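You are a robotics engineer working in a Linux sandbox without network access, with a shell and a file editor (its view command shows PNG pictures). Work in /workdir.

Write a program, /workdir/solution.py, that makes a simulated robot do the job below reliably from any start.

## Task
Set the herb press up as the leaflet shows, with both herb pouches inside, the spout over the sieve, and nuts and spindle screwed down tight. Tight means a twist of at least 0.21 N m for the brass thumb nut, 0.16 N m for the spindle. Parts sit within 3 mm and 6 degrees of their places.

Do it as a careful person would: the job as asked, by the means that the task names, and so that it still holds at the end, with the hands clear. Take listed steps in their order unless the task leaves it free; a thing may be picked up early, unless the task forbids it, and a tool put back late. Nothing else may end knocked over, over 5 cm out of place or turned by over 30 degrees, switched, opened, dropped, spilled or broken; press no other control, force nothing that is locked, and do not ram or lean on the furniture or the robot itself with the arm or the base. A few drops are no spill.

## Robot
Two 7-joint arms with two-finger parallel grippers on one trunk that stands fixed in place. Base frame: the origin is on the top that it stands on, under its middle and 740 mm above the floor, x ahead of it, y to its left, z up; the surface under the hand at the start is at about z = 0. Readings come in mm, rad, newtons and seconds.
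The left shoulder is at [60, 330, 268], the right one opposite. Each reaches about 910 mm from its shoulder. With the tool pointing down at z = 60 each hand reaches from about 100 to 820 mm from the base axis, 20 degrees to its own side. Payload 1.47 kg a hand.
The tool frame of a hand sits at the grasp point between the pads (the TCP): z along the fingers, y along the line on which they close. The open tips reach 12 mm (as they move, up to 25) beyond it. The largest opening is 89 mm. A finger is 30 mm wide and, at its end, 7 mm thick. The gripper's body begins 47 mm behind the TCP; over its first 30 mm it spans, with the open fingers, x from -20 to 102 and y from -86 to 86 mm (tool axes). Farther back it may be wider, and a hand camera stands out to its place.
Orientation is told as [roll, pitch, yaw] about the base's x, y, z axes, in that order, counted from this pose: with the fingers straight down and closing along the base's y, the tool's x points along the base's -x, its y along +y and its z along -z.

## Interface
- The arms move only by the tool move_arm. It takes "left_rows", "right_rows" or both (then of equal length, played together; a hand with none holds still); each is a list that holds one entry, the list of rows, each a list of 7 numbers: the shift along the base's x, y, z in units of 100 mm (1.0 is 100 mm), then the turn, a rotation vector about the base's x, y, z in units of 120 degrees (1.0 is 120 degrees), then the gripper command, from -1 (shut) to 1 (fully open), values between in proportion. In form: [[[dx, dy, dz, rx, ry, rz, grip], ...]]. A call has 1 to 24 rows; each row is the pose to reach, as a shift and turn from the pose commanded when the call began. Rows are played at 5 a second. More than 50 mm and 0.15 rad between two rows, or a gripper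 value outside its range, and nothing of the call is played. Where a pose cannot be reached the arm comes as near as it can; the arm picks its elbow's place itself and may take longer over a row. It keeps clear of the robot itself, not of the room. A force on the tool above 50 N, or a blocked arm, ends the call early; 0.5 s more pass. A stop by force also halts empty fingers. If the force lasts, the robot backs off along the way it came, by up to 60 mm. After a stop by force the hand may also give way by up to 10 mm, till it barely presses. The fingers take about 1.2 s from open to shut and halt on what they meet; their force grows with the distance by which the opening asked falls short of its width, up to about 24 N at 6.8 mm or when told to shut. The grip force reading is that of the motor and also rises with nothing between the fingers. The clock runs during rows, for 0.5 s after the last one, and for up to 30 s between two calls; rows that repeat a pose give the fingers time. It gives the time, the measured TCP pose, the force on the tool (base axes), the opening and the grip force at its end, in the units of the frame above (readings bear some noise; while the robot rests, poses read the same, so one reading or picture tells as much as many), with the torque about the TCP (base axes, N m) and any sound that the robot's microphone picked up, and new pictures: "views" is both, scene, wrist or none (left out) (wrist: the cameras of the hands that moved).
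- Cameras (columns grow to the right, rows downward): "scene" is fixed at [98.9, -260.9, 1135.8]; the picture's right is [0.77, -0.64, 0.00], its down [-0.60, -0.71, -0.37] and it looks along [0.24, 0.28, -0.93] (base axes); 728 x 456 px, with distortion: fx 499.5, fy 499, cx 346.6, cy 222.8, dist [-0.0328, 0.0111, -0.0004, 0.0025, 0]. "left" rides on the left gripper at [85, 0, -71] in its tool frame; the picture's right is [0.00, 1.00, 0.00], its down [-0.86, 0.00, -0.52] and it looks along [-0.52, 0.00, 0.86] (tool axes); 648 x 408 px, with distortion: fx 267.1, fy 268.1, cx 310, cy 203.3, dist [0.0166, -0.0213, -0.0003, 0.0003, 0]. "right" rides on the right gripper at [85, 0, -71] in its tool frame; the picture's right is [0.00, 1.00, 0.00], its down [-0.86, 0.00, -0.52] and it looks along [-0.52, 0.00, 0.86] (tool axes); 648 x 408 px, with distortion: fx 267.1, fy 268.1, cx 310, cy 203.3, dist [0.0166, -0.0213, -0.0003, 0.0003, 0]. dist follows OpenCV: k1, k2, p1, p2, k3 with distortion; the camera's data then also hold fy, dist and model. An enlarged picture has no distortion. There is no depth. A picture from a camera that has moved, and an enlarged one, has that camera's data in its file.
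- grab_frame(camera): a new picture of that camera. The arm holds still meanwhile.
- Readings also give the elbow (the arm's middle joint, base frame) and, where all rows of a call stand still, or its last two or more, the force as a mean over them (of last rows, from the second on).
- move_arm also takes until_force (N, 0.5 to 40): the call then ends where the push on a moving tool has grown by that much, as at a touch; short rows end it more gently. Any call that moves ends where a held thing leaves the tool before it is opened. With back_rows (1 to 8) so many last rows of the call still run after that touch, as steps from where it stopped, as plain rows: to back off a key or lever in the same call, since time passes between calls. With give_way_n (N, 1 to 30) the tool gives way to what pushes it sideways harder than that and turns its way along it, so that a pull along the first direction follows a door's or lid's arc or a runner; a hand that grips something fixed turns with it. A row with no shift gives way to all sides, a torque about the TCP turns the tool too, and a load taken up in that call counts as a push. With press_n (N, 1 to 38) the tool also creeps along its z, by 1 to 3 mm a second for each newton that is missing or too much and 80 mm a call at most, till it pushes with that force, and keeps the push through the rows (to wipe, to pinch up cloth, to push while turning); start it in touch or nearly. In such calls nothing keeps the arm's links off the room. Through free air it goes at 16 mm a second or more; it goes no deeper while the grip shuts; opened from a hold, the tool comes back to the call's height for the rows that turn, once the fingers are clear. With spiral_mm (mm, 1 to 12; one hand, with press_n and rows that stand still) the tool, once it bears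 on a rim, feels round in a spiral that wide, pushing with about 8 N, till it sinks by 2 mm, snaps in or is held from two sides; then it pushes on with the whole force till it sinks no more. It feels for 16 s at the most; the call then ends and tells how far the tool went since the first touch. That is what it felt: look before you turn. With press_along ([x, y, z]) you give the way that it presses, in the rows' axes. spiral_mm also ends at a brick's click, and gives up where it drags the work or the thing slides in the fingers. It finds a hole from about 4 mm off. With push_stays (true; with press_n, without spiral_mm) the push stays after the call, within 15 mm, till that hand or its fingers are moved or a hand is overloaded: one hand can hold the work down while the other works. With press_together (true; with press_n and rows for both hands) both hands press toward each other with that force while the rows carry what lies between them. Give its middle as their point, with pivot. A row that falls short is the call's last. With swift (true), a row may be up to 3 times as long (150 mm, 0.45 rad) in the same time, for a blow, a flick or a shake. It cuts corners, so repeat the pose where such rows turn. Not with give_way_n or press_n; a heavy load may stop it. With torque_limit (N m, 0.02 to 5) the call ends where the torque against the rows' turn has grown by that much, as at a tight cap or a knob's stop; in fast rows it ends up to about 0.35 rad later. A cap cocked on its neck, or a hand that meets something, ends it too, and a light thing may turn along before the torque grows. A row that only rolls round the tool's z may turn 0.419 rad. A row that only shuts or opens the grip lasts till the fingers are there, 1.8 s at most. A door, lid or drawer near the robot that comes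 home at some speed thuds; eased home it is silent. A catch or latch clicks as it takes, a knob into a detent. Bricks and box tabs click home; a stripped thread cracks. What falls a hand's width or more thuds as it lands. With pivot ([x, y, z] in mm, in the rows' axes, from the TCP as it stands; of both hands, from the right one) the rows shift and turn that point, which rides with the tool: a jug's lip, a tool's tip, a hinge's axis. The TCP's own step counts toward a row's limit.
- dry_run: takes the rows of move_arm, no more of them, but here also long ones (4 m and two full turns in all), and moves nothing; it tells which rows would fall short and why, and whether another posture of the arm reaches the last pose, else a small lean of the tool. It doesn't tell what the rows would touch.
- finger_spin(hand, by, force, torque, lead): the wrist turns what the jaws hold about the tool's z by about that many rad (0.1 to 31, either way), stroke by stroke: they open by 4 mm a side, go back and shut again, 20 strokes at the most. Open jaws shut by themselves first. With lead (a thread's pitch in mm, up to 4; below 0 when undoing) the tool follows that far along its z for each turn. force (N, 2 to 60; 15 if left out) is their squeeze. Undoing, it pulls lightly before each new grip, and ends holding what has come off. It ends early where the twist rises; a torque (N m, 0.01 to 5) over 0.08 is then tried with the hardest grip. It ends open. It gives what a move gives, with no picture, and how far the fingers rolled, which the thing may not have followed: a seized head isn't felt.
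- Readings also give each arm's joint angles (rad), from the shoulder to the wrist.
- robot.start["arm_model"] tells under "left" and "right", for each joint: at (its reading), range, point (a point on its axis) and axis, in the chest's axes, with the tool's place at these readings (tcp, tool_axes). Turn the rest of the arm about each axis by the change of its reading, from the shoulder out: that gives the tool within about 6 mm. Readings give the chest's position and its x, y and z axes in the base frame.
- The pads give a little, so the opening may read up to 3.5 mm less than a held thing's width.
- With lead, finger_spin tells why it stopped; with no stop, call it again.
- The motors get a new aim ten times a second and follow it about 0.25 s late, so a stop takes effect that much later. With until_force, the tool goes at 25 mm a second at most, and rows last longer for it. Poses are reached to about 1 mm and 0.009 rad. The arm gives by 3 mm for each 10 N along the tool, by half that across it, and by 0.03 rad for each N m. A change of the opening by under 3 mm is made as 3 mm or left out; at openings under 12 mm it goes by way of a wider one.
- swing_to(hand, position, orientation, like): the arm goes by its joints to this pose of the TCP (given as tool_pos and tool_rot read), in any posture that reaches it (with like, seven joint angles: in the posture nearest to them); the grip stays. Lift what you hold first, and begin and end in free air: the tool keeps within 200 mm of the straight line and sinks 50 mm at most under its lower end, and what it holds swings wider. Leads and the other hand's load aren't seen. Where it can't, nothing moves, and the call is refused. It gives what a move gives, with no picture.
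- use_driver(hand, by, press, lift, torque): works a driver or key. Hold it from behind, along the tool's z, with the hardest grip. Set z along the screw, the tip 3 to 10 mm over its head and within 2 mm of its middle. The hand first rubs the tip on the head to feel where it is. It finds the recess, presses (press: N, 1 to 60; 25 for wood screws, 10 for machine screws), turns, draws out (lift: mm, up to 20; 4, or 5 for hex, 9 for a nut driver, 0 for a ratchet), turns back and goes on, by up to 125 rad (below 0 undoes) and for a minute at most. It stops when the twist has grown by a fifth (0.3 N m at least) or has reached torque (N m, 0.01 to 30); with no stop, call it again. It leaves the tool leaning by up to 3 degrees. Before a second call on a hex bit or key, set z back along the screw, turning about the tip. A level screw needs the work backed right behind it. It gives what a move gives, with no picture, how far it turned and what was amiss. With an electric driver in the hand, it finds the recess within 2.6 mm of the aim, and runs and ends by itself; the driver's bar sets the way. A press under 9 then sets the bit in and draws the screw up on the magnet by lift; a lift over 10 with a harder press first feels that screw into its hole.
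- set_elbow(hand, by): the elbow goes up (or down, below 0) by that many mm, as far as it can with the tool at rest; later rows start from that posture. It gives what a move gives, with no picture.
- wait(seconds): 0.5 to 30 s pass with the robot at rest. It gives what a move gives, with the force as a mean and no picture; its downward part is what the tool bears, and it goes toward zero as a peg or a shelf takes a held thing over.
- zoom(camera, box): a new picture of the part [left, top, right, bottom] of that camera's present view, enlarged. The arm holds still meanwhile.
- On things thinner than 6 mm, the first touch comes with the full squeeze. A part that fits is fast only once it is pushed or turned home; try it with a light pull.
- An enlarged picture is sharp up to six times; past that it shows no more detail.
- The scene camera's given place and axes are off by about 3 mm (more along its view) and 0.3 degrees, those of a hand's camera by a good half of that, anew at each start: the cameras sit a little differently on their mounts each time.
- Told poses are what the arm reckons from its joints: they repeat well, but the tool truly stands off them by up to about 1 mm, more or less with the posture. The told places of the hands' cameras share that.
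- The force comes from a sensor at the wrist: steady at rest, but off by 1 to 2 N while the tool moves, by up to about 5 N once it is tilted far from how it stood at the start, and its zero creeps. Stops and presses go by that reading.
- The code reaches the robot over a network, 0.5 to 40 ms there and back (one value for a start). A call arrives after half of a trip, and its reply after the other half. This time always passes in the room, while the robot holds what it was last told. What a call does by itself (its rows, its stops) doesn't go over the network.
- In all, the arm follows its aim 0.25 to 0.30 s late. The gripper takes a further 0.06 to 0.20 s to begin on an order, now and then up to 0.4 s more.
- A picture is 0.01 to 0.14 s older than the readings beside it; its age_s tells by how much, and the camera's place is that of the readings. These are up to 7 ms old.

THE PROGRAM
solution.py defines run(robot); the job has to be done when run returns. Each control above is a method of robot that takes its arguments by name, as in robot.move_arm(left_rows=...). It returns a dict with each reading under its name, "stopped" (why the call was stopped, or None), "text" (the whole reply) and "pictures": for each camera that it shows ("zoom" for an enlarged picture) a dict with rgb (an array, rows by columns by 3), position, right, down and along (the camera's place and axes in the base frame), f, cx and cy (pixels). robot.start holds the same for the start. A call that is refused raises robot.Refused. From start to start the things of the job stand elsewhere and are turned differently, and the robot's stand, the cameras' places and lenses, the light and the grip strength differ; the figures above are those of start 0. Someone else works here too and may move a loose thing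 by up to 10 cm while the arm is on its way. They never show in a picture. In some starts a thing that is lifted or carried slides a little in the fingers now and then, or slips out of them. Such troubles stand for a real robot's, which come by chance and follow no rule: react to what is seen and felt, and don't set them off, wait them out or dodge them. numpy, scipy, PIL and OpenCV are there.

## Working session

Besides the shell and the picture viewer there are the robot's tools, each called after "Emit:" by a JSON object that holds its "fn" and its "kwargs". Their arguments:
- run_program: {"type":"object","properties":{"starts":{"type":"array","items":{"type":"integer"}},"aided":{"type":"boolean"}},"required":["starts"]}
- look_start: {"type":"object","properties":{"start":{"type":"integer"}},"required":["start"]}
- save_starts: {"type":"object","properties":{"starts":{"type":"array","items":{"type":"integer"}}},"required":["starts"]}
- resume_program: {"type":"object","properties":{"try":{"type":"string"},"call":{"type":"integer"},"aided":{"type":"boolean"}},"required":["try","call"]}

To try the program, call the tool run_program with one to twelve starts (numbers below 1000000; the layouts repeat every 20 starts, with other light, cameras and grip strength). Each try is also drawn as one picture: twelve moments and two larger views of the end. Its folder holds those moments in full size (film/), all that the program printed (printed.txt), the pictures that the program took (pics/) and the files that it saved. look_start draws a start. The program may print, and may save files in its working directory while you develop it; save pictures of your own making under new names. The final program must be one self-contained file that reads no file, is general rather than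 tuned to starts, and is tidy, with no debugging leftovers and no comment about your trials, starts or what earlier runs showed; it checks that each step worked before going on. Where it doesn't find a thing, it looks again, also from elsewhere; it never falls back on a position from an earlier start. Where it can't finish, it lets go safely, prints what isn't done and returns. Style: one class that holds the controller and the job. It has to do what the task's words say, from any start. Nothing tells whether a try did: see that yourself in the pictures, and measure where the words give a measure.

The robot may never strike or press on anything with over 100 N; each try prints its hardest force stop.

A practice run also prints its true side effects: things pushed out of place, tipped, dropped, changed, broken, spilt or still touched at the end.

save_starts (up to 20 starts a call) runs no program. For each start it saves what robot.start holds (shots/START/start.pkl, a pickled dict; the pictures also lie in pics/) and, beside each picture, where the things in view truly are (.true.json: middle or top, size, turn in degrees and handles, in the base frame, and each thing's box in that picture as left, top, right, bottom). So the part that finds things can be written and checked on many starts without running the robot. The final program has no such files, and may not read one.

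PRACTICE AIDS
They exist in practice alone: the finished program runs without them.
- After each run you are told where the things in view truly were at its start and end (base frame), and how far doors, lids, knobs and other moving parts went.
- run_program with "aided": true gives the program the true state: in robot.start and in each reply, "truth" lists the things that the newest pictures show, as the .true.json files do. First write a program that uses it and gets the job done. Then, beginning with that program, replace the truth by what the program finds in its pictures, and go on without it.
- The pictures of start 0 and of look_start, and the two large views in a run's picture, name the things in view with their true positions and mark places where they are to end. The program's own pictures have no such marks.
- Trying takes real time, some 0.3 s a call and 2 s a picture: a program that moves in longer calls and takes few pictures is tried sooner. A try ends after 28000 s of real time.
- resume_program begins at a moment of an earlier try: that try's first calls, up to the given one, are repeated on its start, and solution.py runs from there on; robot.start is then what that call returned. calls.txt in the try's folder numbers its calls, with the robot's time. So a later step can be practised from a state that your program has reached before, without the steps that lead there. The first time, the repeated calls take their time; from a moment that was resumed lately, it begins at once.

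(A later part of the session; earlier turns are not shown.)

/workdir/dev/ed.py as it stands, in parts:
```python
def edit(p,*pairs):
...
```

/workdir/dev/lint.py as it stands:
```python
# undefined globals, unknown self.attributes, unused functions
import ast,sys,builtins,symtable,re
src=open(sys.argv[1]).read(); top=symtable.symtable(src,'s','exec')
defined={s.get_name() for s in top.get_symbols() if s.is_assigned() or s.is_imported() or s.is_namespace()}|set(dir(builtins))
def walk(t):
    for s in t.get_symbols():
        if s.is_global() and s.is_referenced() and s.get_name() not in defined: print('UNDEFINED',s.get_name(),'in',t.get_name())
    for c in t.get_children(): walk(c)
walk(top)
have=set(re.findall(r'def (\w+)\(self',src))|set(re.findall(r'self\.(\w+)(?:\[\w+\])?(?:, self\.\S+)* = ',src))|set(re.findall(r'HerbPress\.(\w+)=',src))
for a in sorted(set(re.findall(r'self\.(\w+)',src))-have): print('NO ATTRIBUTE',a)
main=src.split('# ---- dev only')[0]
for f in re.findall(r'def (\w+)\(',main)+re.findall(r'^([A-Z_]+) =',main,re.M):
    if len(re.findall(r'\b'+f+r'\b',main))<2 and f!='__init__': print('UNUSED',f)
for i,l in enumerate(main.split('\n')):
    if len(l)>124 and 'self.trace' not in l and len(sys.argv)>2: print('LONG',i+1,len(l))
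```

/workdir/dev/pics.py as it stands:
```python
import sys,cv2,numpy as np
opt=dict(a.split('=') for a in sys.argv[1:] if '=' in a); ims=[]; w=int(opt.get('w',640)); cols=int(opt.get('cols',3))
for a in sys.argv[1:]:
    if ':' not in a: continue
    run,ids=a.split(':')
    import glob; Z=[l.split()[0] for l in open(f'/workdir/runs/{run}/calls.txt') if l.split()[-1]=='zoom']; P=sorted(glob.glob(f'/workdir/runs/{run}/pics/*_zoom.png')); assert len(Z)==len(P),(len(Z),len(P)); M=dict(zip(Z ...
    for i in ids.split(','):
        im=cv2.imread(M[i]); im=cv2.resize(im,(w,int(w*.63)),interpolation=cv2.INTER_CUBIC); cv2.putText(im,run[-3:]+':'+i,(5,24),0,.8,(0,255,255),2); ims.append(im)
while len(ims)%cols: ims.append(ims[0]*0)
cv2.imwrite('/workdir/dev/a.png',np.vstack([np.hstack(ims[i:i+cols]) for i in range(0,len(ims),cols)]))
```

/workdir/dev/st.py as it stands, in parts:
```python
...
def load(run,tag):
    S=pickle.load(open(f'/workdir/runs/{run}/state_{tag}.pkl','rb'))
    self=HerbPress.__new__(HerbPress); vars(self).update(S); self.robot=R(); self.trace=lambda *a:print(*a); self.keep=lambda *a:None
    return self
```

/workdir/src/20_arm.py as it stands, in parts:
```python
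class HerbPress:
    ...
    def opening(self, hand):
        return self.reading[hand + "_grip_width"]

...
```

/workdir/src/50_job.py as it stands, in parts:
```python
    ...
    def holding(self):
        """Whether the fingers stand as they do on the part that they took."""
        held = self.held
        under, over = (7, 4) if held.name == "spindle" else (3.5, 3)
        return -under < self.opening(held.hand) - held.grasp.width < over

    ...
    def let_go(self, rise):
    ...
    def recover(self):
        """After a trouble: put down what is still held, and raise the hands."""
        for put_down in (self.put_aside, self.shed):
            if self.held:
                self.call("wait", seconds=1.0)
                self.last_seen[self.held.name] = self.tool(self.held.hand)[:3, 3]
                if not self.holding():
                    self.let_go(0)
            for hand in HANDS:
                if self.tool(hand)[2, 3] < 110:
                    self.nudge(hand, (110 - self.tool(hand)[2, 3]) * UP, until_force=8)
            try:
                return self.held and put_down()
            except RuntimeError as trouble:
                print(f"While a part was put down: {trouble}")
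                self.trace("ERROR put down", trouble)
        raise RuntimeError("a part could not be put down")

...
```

View /workdir/dev/a.png

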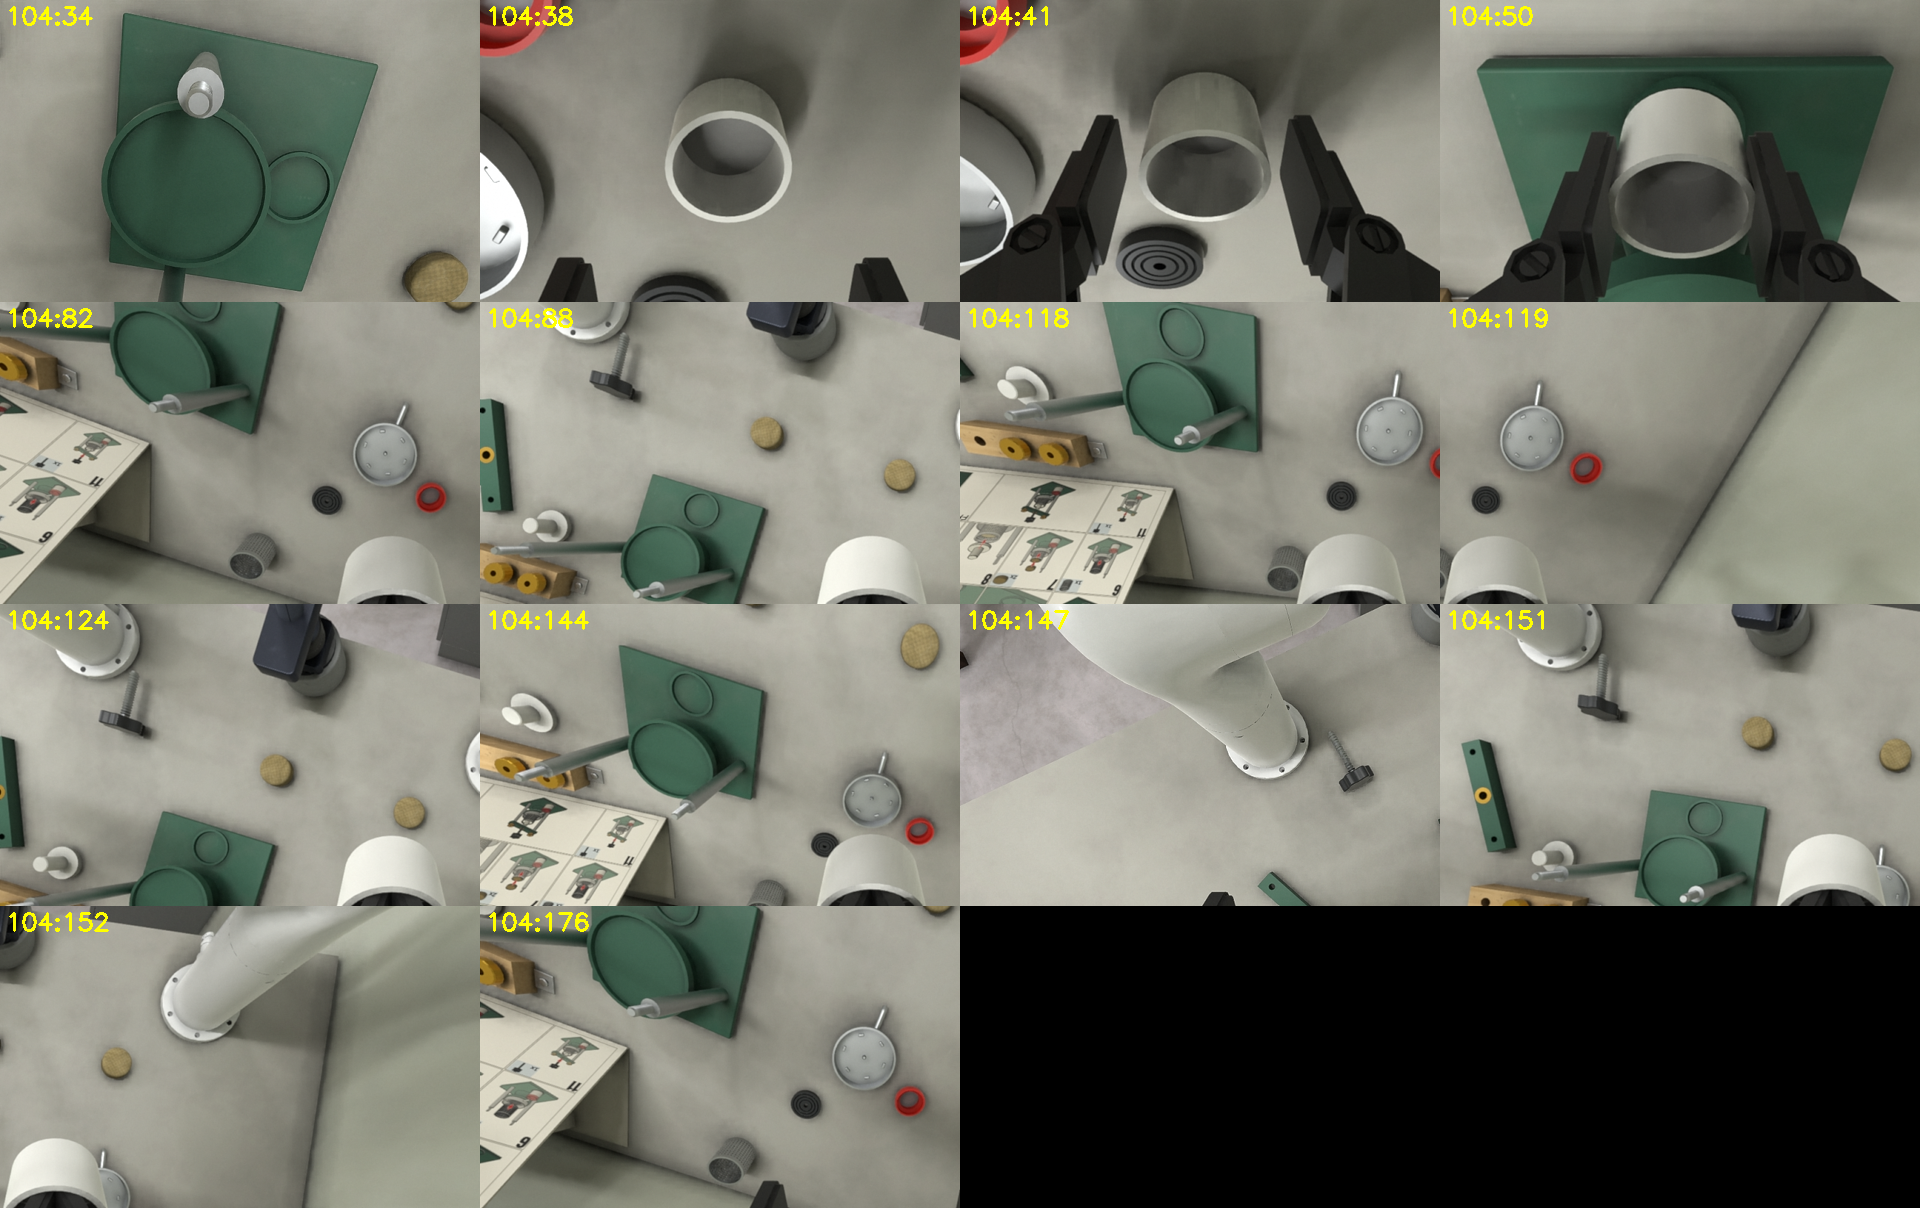

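```bash
cd /workdir && cat > /tmp/e.py <<'EOF'
exec(open('/workdir/dev/ed.py').read())
edit('src/50_job.py',
('''                if not self.holding():
                    self.let_go(0)
''','''                if self.opening(self.held.hand) < 1:    # empty fingers stay shut, for they may have got inside the part
                    self.load[self.held.hand] = self.held = None
                elif not self.holding():
                    self.let_go(0)
'''))
EOF
python /tmp/e.py; for s in 108 106 105; do echo $s; grep -n "wait" runs/033_start$s/calls.txt | tr '\n' ' '; echo; done
awk '$2>300 && $2<440 && ($4=="zoom"||$4=="wait")' runs/033_start108/calls.txt | awk '{printf "%s:%d%s ",$1,$2,substr($4,1,1)}'
```

```text
108
284:284 466.0 s wait 
106
47:47 88.2 s wait 373:373 597.1 s wait 
105
86:86 143.4 s wait 175:175 282.8 s wait 533:533 995.3 s wait 657:657 1272.2 s wait 
174:300z 178:307z 181:311z 182:316z 185:322z 188:327z 193:334z 204:351z 207:356z 215:368z 221:375z 227:383z 230:388z 238:401z 262:433z 267:439z 
```

```bash
cd /workdir && awk '$2>430 && $2<560' runs/033_start108/calls.txt | awk '{printf "%s:%d%s ",$1,$2,substr($4,1,1)}'; Z=$(awk '$2>436 && $2<545 && $4=="zoom"{printf "%s,",$1}' runs/033_start108/calls.txt); python dev/pics.py 033_start108:${Z%,} cols=4 w=480 && echo ok
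```

```text
259:431m 260:432m 261:433m 262:433z 263:435s 264:437s 265:438s 266:439m 267:439z 268:440m 269:444m 270:444z 271:445m 272:447m 273:448m 274:451s 275:452s 276:453s 277:455s 278:456s 279:459m 280:462m 281:463s 282:464m 283:464z 284:466w 285:467m 286:470m 287:471s 288:473m 289:474s 290:474z 291:475m 292:477m 293:482m 294:484m 295:485m 296:486m 297:487s 298:488m 299:488z 300:489m 301:493m 302:493z 303:495m 304:496m 305:498m 306:501m 307:503s 308:504m 309:504z 310:505m 311:506m 312:509m 313:510m 314:512m 315:513m 316:513z 317:514s 318:516m 319:517m 320:521m 321:523m 322:525m 323:526m 324:528m 325:528z 326:529s 327:531s 328:532s 329:534s 330:535s 331:536m 332:536z 333:537m 334:541m 335:541z 336:543m 337:544m 338:546m 339:547m 340:548s 341:550m 342:551m 343:552m 344:552z 345:554m 346:555m 347:558m 348:559m ok
```

View /workdir/dev/a.png

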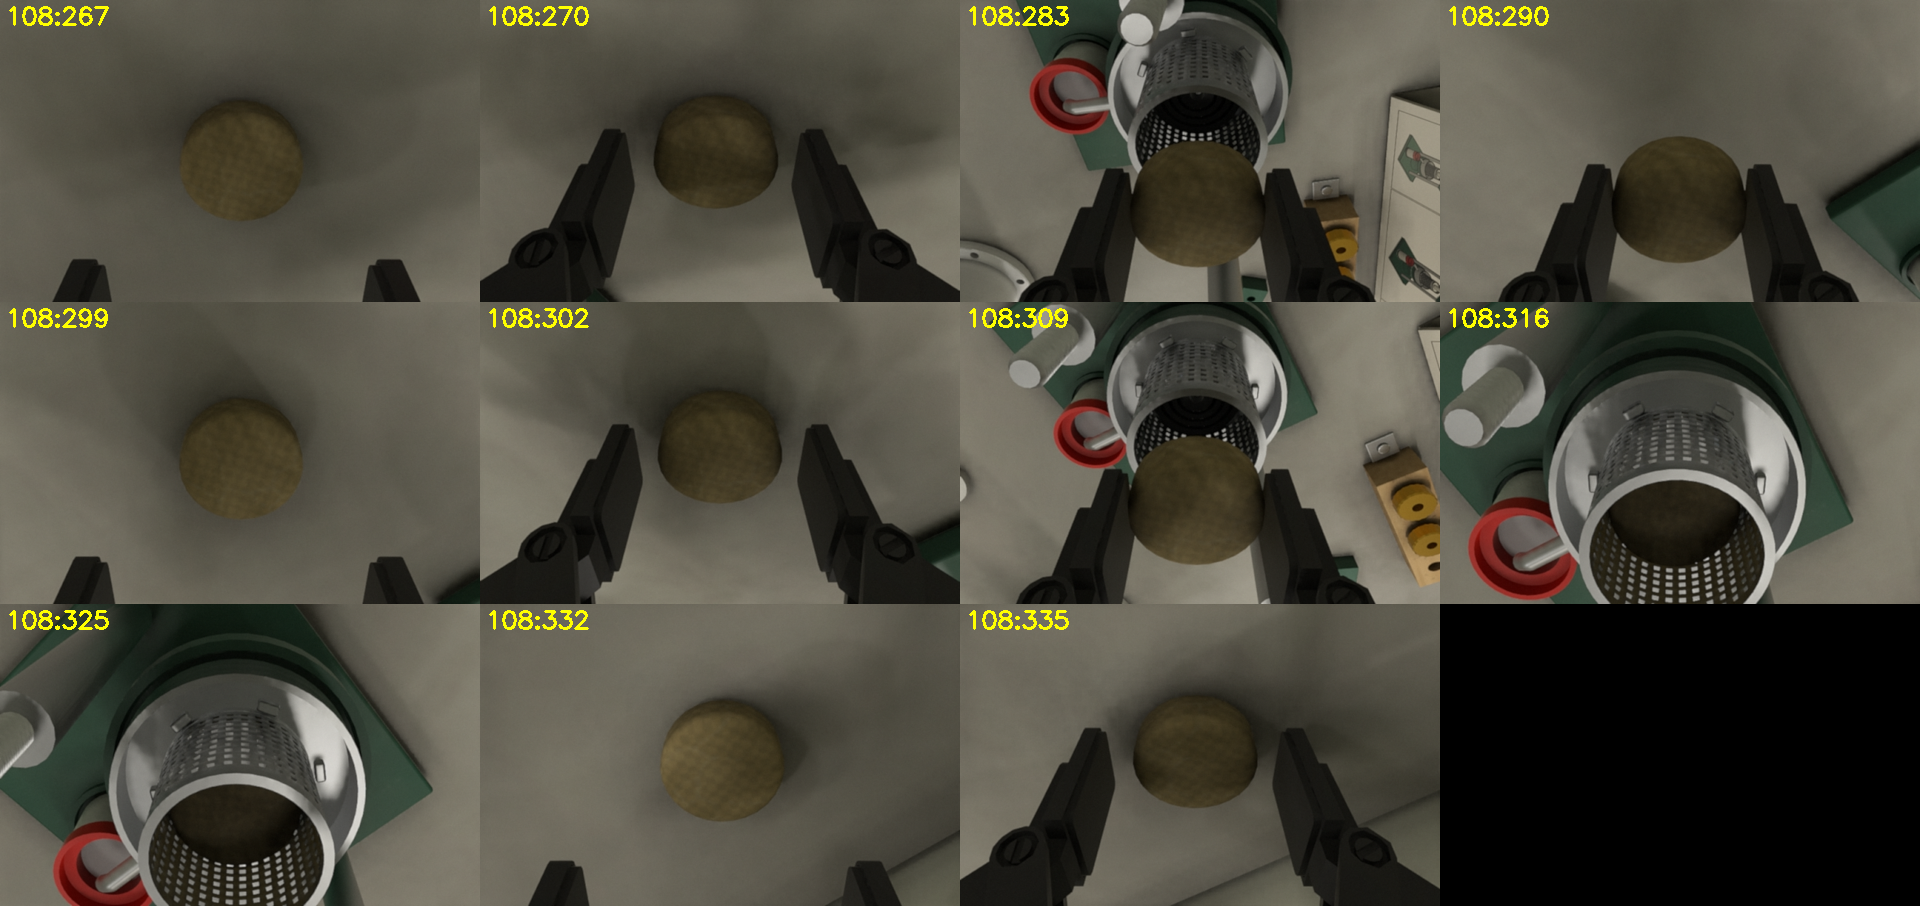

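```bash
cd /workdir && python - <<'EOF'
import glob,re,collections,numpy as np
D=collections.defaultdict(list); S=collections.defaultdict(list); T=collections.defaultdict(list)
for f in sorted(glob.glob('/workdir/runs/02[1-7]*/log.txt')):
    k=None
    for l in open(f):
        m=re.match(r'\d+ take (\w+)',l)
        if m: k=m[1]
        if re.match(r'\d+ +load ',l): D[k].append(float(l.split()[-1]))
        if re.match(r'\d+ +seen ',l): S[k].append(float(l.split()[-1]))
        m=re.match(r'\d+ +seated (\w+).*\[([^\[]*)\]$',l.strip())
        if m and len(m[2].split())==4: T[m[1]].append([float(x) for x in m[2].split()])
for k in D: print(k,'load',len(D[k]),np.sort(D[k])[:7],np.median(D[k]),'| seen',np.sort(S[k])[:12])
for k in T: t=np.array(T[k]); print(k,len(t),[np.sort(t[:,i])[:6].tolist() for i in range(3)])
EOF
```

```text
spindle load 31 [0.28 0.39 0.52 0.58 0.59 0.59 0.62] 0.69 | seen [0.43 0.47 0.48 0.51 0.53 0.58 0.58 0.59 0.61 0.61 0.61 0.61]
beaker load 46 [0.09 0.56 0.71 0.73 0.74 0.77 0.79] 0.86 | seen [0.   0.04 0.1  0.14 0.3  0.31 0.68 0.7  0.73 0.73 0.75 0.76]
sieve load 53 [0.67 0.67 0.67 0.7  0.71 0.72 0.72] 0.81 | seen [0.   0.1  0.25 0.26 0.35 0.35 0.59 0.59 0.63 0.64 0.65 0.65]
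pan load 37 [0.35 0.39 0.39 0.51 0.55 0.57 0.58] 0.65 | seen [0.05 0.58 0.6  0.61 0.64 0.65 0.66 0.66 0.66 0.66 0.67 0.67]
disc load 39 [0.76 0.76 0.77 0.78 0.79 0.8  0.8 ] 0.84 | seen [0.03 0.07 0.12 0.64 0.75 0.76 0.77 0.77 0.77 0.77 0.78 0.78]
sleeve load 24 [0.6  0.67 0.74 0.76 0.76 0.76 0.77] 0.79 | seen [0.03 0.03 0.06 0.14 0.34 0.35 0.37 0.39 0.41 0.45 0.65 0.65]
pouch load 53 [0.4  0.49 0.51 0.52 0.53 0.53 0.53] 0.62 | seen [0.04 0.21 0.28 0.4  0.41 0.45 0.5  0.5  0.53 0.56 0.56 0.56]
plunger load 33 [0.61 0.64 0.65 0.66 0.66 0.66 0.67] 0.71 | seen [0.01 0.03 0.48 0.64 0.66 0.69 0.71 0.72 0.73 0.74 0.74 0.74]
crossbar load 25 [0.78 0.79 0.79 0.8  0.8  0.8  0.81] 0.82 | seen [0.19 0.76 0.81 0.81 0.82 0.83 0.83 0.83 0.83 0.84 0.84 0.84]
nut load 37 [0.61 0.62 0.7  0.76 0.77 0.79 0.79] 0.82 | seen [0.57 0.6  0.61 0.62 0.63 0.63 0.64 0.64 0.64 0.64 0.65 0.65]
beaker 23 [[0.14, 0.16, 0.21, 0.21, 0.22, 0.22], [0.0, 0.0, 0.0, 0.01, 0.05, 0.06], [0.0, 0.0, 0.0, 0.0, 0.0, 0.0]]
sieve 18 [[0.32, 0.38, 0.4, 0.41, 0.42, 0.45], [0.07, 0.08, 0.09, 0.11, 0.13, 0.13], [0.0, 0.0, 0.0, 0.0, 0.0, 0.0]]
pan 15 [[0.13, 0.14, 0.17, 0.18, 0.18, 0.2], [0.06, 0.08, 0.09, 0.09, 0.09, 0.12], [0.42, 0.42, 0.43, 0.46, 0.46, 0.47]]
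disc 16 [[0.03, 0.06, 0.08, 0.09, 0.11, 0.13], [0.0, 0.01, 0.02, 0.04, 0.07, 0.08], [0.0, 0.0, 0.0, 0.0, 0.04, 0.09]]
sleeve 4 [[0.76, 0.77, 0.78, 0.84], [0.66, 0.67, 0.67, 0.74], [1.0, 1.0, 1.0, 1.0]]
plunger 6 [[0.14, 0.19, 0.2, 0.35, 0.75, 0.8], [0.0, 0.09, 0.14, 0.16, 0.54, 0.73], [0.36, 0.38, 0.4, 0.42, 0.91, 0.98]]
crossbar 1 [[0.87], [0.71], [0.72]]
nut 7 [[0.11, 0.11, 0.12, 0.23, 0.68, 0.69], [0.0, 0.05, 0.07, 0.1, 0.58, 0.65], [0.0, 0.0, 0.0, 0.0, 1.0, 1.0]]
```

```bash
cd /workdir && wc -l src/*.py && grep -n "0.42" src/*.py; python dev/lint.py solution.py long | head -80
```

```text
   154 src/00_head.py
   225 src/10_vision.py
   293 src/12_shapes.py
   160 src/14_steps.py
   337 src/20_arm.py
   172 src/30_survey.py
   185 src/40_sight.py
   501 src/50_job.py
  2027 total
src/40_sight.py:71:        require(score > 0.42, "it does not show in the fingers")
src/40_sight.py:119:        return score > 0.42 and fresh > 0.3 and tint > 0.3 and face_up
src/40_sight.py:179:        for jitter, least in ((0, 0.52), (60, 0.47), (75, 0.42)):
LONG 80 126
LONG 117 125
LONG 224 127
LONG 452 127
LONG 478 126
LONG 487 135
LONG 498 125
LONG 577 133
LONG 606 125
LONG 619 135
LONG 691 126
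LONG 729 126
LONG 1246 127
LONG 1433 125
LONG 1488 129
LONG 1526 125
LONG 1552 134
LONG 1672 132
LONG 1804 129
LONG 1806 133
LONG 1873 126
LONG 1938 126
```

```bash
cd /workdir && cat src/40_sight.py
```

```text
    # ------------------------------------------------------------------ close looks

    def sight(self, shot, name, guesses, reach, spread, screens, pivot=None):
        """The place of a thing that the shot shows near one of the guesses, and how well it shows there."""
        shape = SHAPES[kind_of(name)]
        if name == "pan":       # only its small lugs and spout tell how it is turned
            guesses = [guess @ at(0, 0, 0, a) for guess in guesses for a in np.arange(-0.14, 0.15, 0.02)]
        place = search(shot, shape, guesses, (reach, reach, 0), reach / 7, screens)
        spread = (*spread[:5], spread[5] if shape.turns or abs(place[2, 2]) < 0.98 else 1e-4)
        place = fit([shot], shape, place, spread, screens, pivot=pivot)
        self.keep("sight", shot, [(name, place)])
        return place, judge(shot, shape, place, screens)[0]

    def sight_base(self, shot, base, screens):
        """Where the shot shows the frame or the block. What is in the press is noted as moving with the frame."""
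        known = self.places[base]
        seen, score = self.sight(shot, base, [known], 3.5 if base == "frame" else 7, (1.5, 1.5, 0.7, 0.002, 0.002, 0.01),
                                 screens + self.screens(base))
        self.trace("  ", base, seen[:3, 3] - known[:3, 3], round(score, 2))
        if score < 0.5:
            return known
        moved = at(*seen[:2, 3], 0, heading(seen)) @ np.linalg.inv(known)
        for name in [base] + (self.in_press if base == "frame" else []):
            self.note(name, moved @ self.places[name])
        return seen

    def sight_part(self, shot, name):
        """Where the shot shows a loose part that was known before, or None."""
        known, screens = self.places[name], self.screens(name)
        if name in self.propped:
            place, score = self.sight(shot, close_up(kind_of(name)), [known], 7, (2, 2, 1, 0.03, 0.03, 0.03), screens)
        elif lean(known) > 0.2:
            tilt, reach = (0.1, 14) if name == "spindle" else (0.01, 7)
            guesses = swivelled(SHAPES[kind_of(name)], known, np.arange(-0.12, 0.13, 0.03))
            place, score = self.sight(shot, name, guesses, reach, (3, 3, 1.5, tilt, tilt, 0.1), screens)
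            if name == "spindle" and lean(known) < 2:
                knob, bearing = apply(place, SHAPES[name].middle), np.arctan2(-place[1, 2], -place[0, 2])
                guesses = [at(*knob[:2], 0, bearing + yaw) @ rest
                           for yaw in np.arange(-0.14, 0.15, 0.02) for rest in SHAPES["threaded"].rests]
                place, score = self.sight(shot, "threaded", guesses, 4.9, (1, 1, 0.7, 0.02, 0.02, 0.02), screens)
        elif name == "spindle":
            hole = apply(self.sight_base(shot, "block", []), 17 * UP)
            guesses = [at(*hole[:2], 4, heading(known) + a) for a in np.arange(-0.5, 0.55, 0.1)]
            place = search(shot, SHAPES[name], guesses, (8, 8, 0), 1, screens)
            slant = turn(np.cross(UP, place[:3, 3] - hole) / 66)
            guess = pose(slant, hole - slant @ hole) @ at(*hole[:2], 4, heading(place))
            place, score = self.sight(shot, name, [guess], 0.7, (0.4, 0.4, 0.7, 0.05, 0.05, 0.1), screens, hole)
        else:
            tilt = 0.05 if lean(known) > 0.03 else 0.003
            place, score = self.sight(shot, name, [known], 8.4, (3, 3, 1, tilt, tilt, 0.06), screens)
        self.trace("   seen", place[:3, 3], place[:3, 3] - known[:3, 3], round(lean(place), 3), round(score, 2))
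        return place if score > 0.4 else None

    def sight_load(self, shot):
        """Where the shot shows the held part: as it was gripped, unless it has slid or swung in the fingers."""
        held, spread = self.held, (1.5, 1.5, 1.2, 0.03, 0.03, 0.03)
        kind = "threaded" if held.name == "spindle" and abs(held.place[2, 2]) < 0.95 else kind_of(held.name)
        rolls = np.arange(-0.5, 0.55, 0.1) if held.name == "spindle" else [0]
        place, score = self.sight(shot, kind, [shot.tool @ held.place @ at(0, 0, 0, a) for a in rolls], 2.1, spread, [])
        pads = shot.tool @ raised(12)
        swung = [shifted(pads @ pose(turn([0, swing, 0]), (0, 0, 0)) @ np.linalg.inv(pads) @ place, -4 * UP)
                 for swing in np.arange(-0.3, 0.31, 0.015 if kind == "threaded" else 0.05)]
        slid = search(shot, SHAPES[kind], swung, (8, 0, 8), 0.8, axes=pads[:3, :3])
        other, other_score = self.sight(shot, kind, [slid], 0.7, spread, [])
        self.trace("   alternative", round(score, 2), round(other_score, 2), (other - place)[:3, 3]) if other_score > score + 0.03 else None
        if other_score > score + 0.1:
            place, score = other, other_score
        change = np.linalg.inv(shot.tool) @ place
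        self.trace("   load", change[:3, 3] - held.place[:3, 3], turn_between(held.place[:3, :3], change[:3, :3]) * 57.3, round(score, 2))
        require(score > 0.42, "it does not show in the fingers")
        held.place = change
        self.load[held.hand] = placed(change, SHAPES[kind_of(held.name)].solids)
        return place

    def seat_of(self, name):
        """A part's place in the press, centred on the part that takes it."""
        step = STEPS[name]
        seat = self.places["frame"] @ step.seat
        if step.support in self.in_press:
            seat[:2, 3] = self.places[step.support][:2, 3]
        return seat

    def sight_pouch(self, shot, name, seat):
        """Note a pouch where the plain top within its rim shows in the sleeve. False if none lies that high."""
        rim, inner, top = (edges[:, in_view(shot, edges[0], self.screens(name))] for edges in
                           (apply(seat, ring(radius, z)) for radius, z in ((21.7, 18), (19.5, 18), (18, 20))))
        mouth = apply(self.places["sleeve"], SHAPES["sleeve"].patch[:1])
        olive = [sample(shot.colour, project(shot, points))[0, :, 2] > 0.14 for points in (top[:1], mouth)]
        if min(len(edges[0]) for edges in (rim, inner, top)) < 10 or olive[0].mean() < 0.85 or olive[1].mean() > 0.2:
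            return False
        self.trace("   olive", olive[0].mean(), olive[1].mean())
        shifts = grid((3.6, 3.6, 0), 0.3)
        shifts = shifts[np.linalg.norm(shifts, axis=1) < 3.6]
        rough = sample(shot.areas[1], project(shot, inner[0] + shifts[:, None])).mean(1)
        self.note(name, shifted(self.seat_of(name), shifts[(edge_score(shot, rim, shifts, 0.2) - 1.5 * rough).argmax()]))
        self.trace("   seated", name, (self.places[name] - self.places["frame"])[:2, 3])
        return True

    def sight_seated(self, hand, name, heights=(0,), reach=2.8, spread=(1.5, 1.5, 0.4, 0.02, 0.02, 0.05)):
        """Look for a part at these heights over its seat and note it there. False if it does not show."""
        shape = SHAPES[kind_of(name)]
        self.note(name, self.seat_of(name))
        shot = self.look(hand, np.vstack([apply(self.places[name] @ raised(z), shape.bounds) for z in heights]
                                         + [apply(self.places["frame"], ring(50, 65)[0])]), 8)
        error = raised(self.sight_base(shot, "frame", [])[2, 3])
        seat, screens = error @ self.seat_of(name), self.screens(name)
        if kind_of(name) == "pouch":
            return self.sight_pouch(shot, name, seat)
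        rolls = np.arange(0, 1, 0.13) if name == "spindle" else [0]
        seen, score = self.sight(shot, name, [seat @ at(0, 0, z, a) for z in heights for a in rolls], reach, spread, screens)
        self.note(name, np.linalg.inv(error) @ seen)
        patch = apply(seen, shape.patch[0])
        patch = patch[in_view(shot, patch, screens)]
        tint = colour_score(shot, shape, patch[None])[0] if len(patch) else 0
        fresh = judge(self.unexplained(shot, name, error), shape, seen, screens)[0]
        face_up = name != "disc" or edge_score(shot, apply(seen, shape.marks), grid((1, 1, 0), 0.5)).max() > 0.35
        self.trace("   seated", name, self.off_seat(name)[:3, 3], turn_between(np.eye(3), self.off_seat(name)[:3, :3]) * 57.3, np.round([score, fresh, tint, face_up], 2))
        return score > 0.42 and fresh > 0.3 and tint > 0.3 and face_up

    def sight_screwed(self, hand, name):
        """How high a part stands over its seat on its thread."""
        heights = np.arange(-4 * STEPS[name].thread.bears, STEPS[name].drop + 6, 1.5)
        for attempt in range(3):
            hand = self.hover_seat(name) if attempt else hand
            if self.sight_seated(hand, name, heights, 0.7, (0.4, 0.4, 2, 0.02, 0.02, 0.1)):
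                return self.off_seat(name)[2, 3]
        return None

    def off_seat(self, name):
        return np.linalg.inv(self.places["frame"] @ STEPS[name].seat) @ self.places[name]

    def hover(self, spot, heights, bearing=None):
        """Bring whichever hand suits to where its camera sees a spot from above, best from that bearing. Gives the hand."""
        routes = [[at(*spot[:2], z, a) @ pose(turn([0, tilt, 0]) @ DOWNWARD, (back * (spot[2] - z), 0, 0))]
                  for a in np.arange(0, 6.2, 0.5) for z in heights for tilt, back in ((0, 0), (0.3, 0), (0, 0.3))]
        options = [option for hand in HANDS for option in self.rate(hand, routes, FULL_OPENING, alone=True)]
        require(options, "no arm reaches over it")
        for option in options if bearing is not None else ():
            eye = apply(option.route[0], self.lens[option.hand].seat[:3, 3])
            option.cost += np.linalg.norm((eye - spot - 110 * yawed(bearing)[0])[:2]) / 25
        option = min(options, key=lambda option: option.cost)
        self.go(option.hand, option.joints)
        if self.opening(option.hand) < 40:
            self.set_opening(option.hand, 70)
        return option.hand

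    def hover_seat(self, name):
        seat = self.seat_of(name)[:3, 3]
        return self.hover(seat + self.rng.uniform(-25, 25, 3), (max(seat[2] + 130, 240),))

    def find_around(self, name, spot, least):
        """Look for a part, however it lies, from three sides of a spot. False if it does not show."""
        kind, before, spot, shots = kind_of(name), self.places.get(name), spot * [1, 1, 0], []
        for bearing in self.rng.uniform(0, 7) + np.array([0, 2.1, 4.2]):
            with contextlib.suppress(RuntimeError):
                shots.append(self.look(self.hover(spot, (250, 290, 330), bearing), spot[None], 150))
        if not shots:
            return before is not None
        if self.find(shots, [name], least, kind, spot):
            return False
        shape, close = SHAPES[kind], self.look(shots[-1].hand, self.last_seen[name][None], 65)
        place = self.places[name]
        if kind == "crossbar":
            self.note(name, max((place, turned_over(shape, place)), key=lambda face: collar_shows(shots, face)))
            self.trace("   collar", [round(collar_shows(shots, face)) for face in (place, turned_over(shape, place))], self.places[name][:3, 2])
        elif shape.marks is not None and abs(place[2, 2]) > 0.8:
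            plain, marked = sorted((place, turned_over(shape, place)), key=lambda face: apply(face, shape.marks)[0, :, 2].mean())
            score = edge_score(close, apply(marked, shape.marks), grid((2.5, 2.5, 0), 0.5)).max()
            self.trace("   marks", round(score, 2))
            self.note(name, marked if score > 0.4 else plain)
        elif kind == "disc" and before is not None and place[:3, 2] @ before[:3, 2] < 0:
            self.note(name, turned_over(shape, place))      # on its edge, its outline does not tell the faces apart
        return True

    def look_for(self, name):
        """Find a part again: by turns round the spot where it was, and all over the bench."""
        spot, loose = self.last_seen.get(name), [other for other in STEPS if other not in self.in_press]
        for jitter, least in ((0, 0.52), (60, 0.47), (75, 0.42)):
            if spot is not None and self.find_around(name, spot, least):
                return
            self.find(self.overviews(jitter), loose, least, kind_of(name))
            if name in self.places and self.find_around(name, self.last_seen[name], least):
                return
        raise RuntimeError(f"the {name} was not found")
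```

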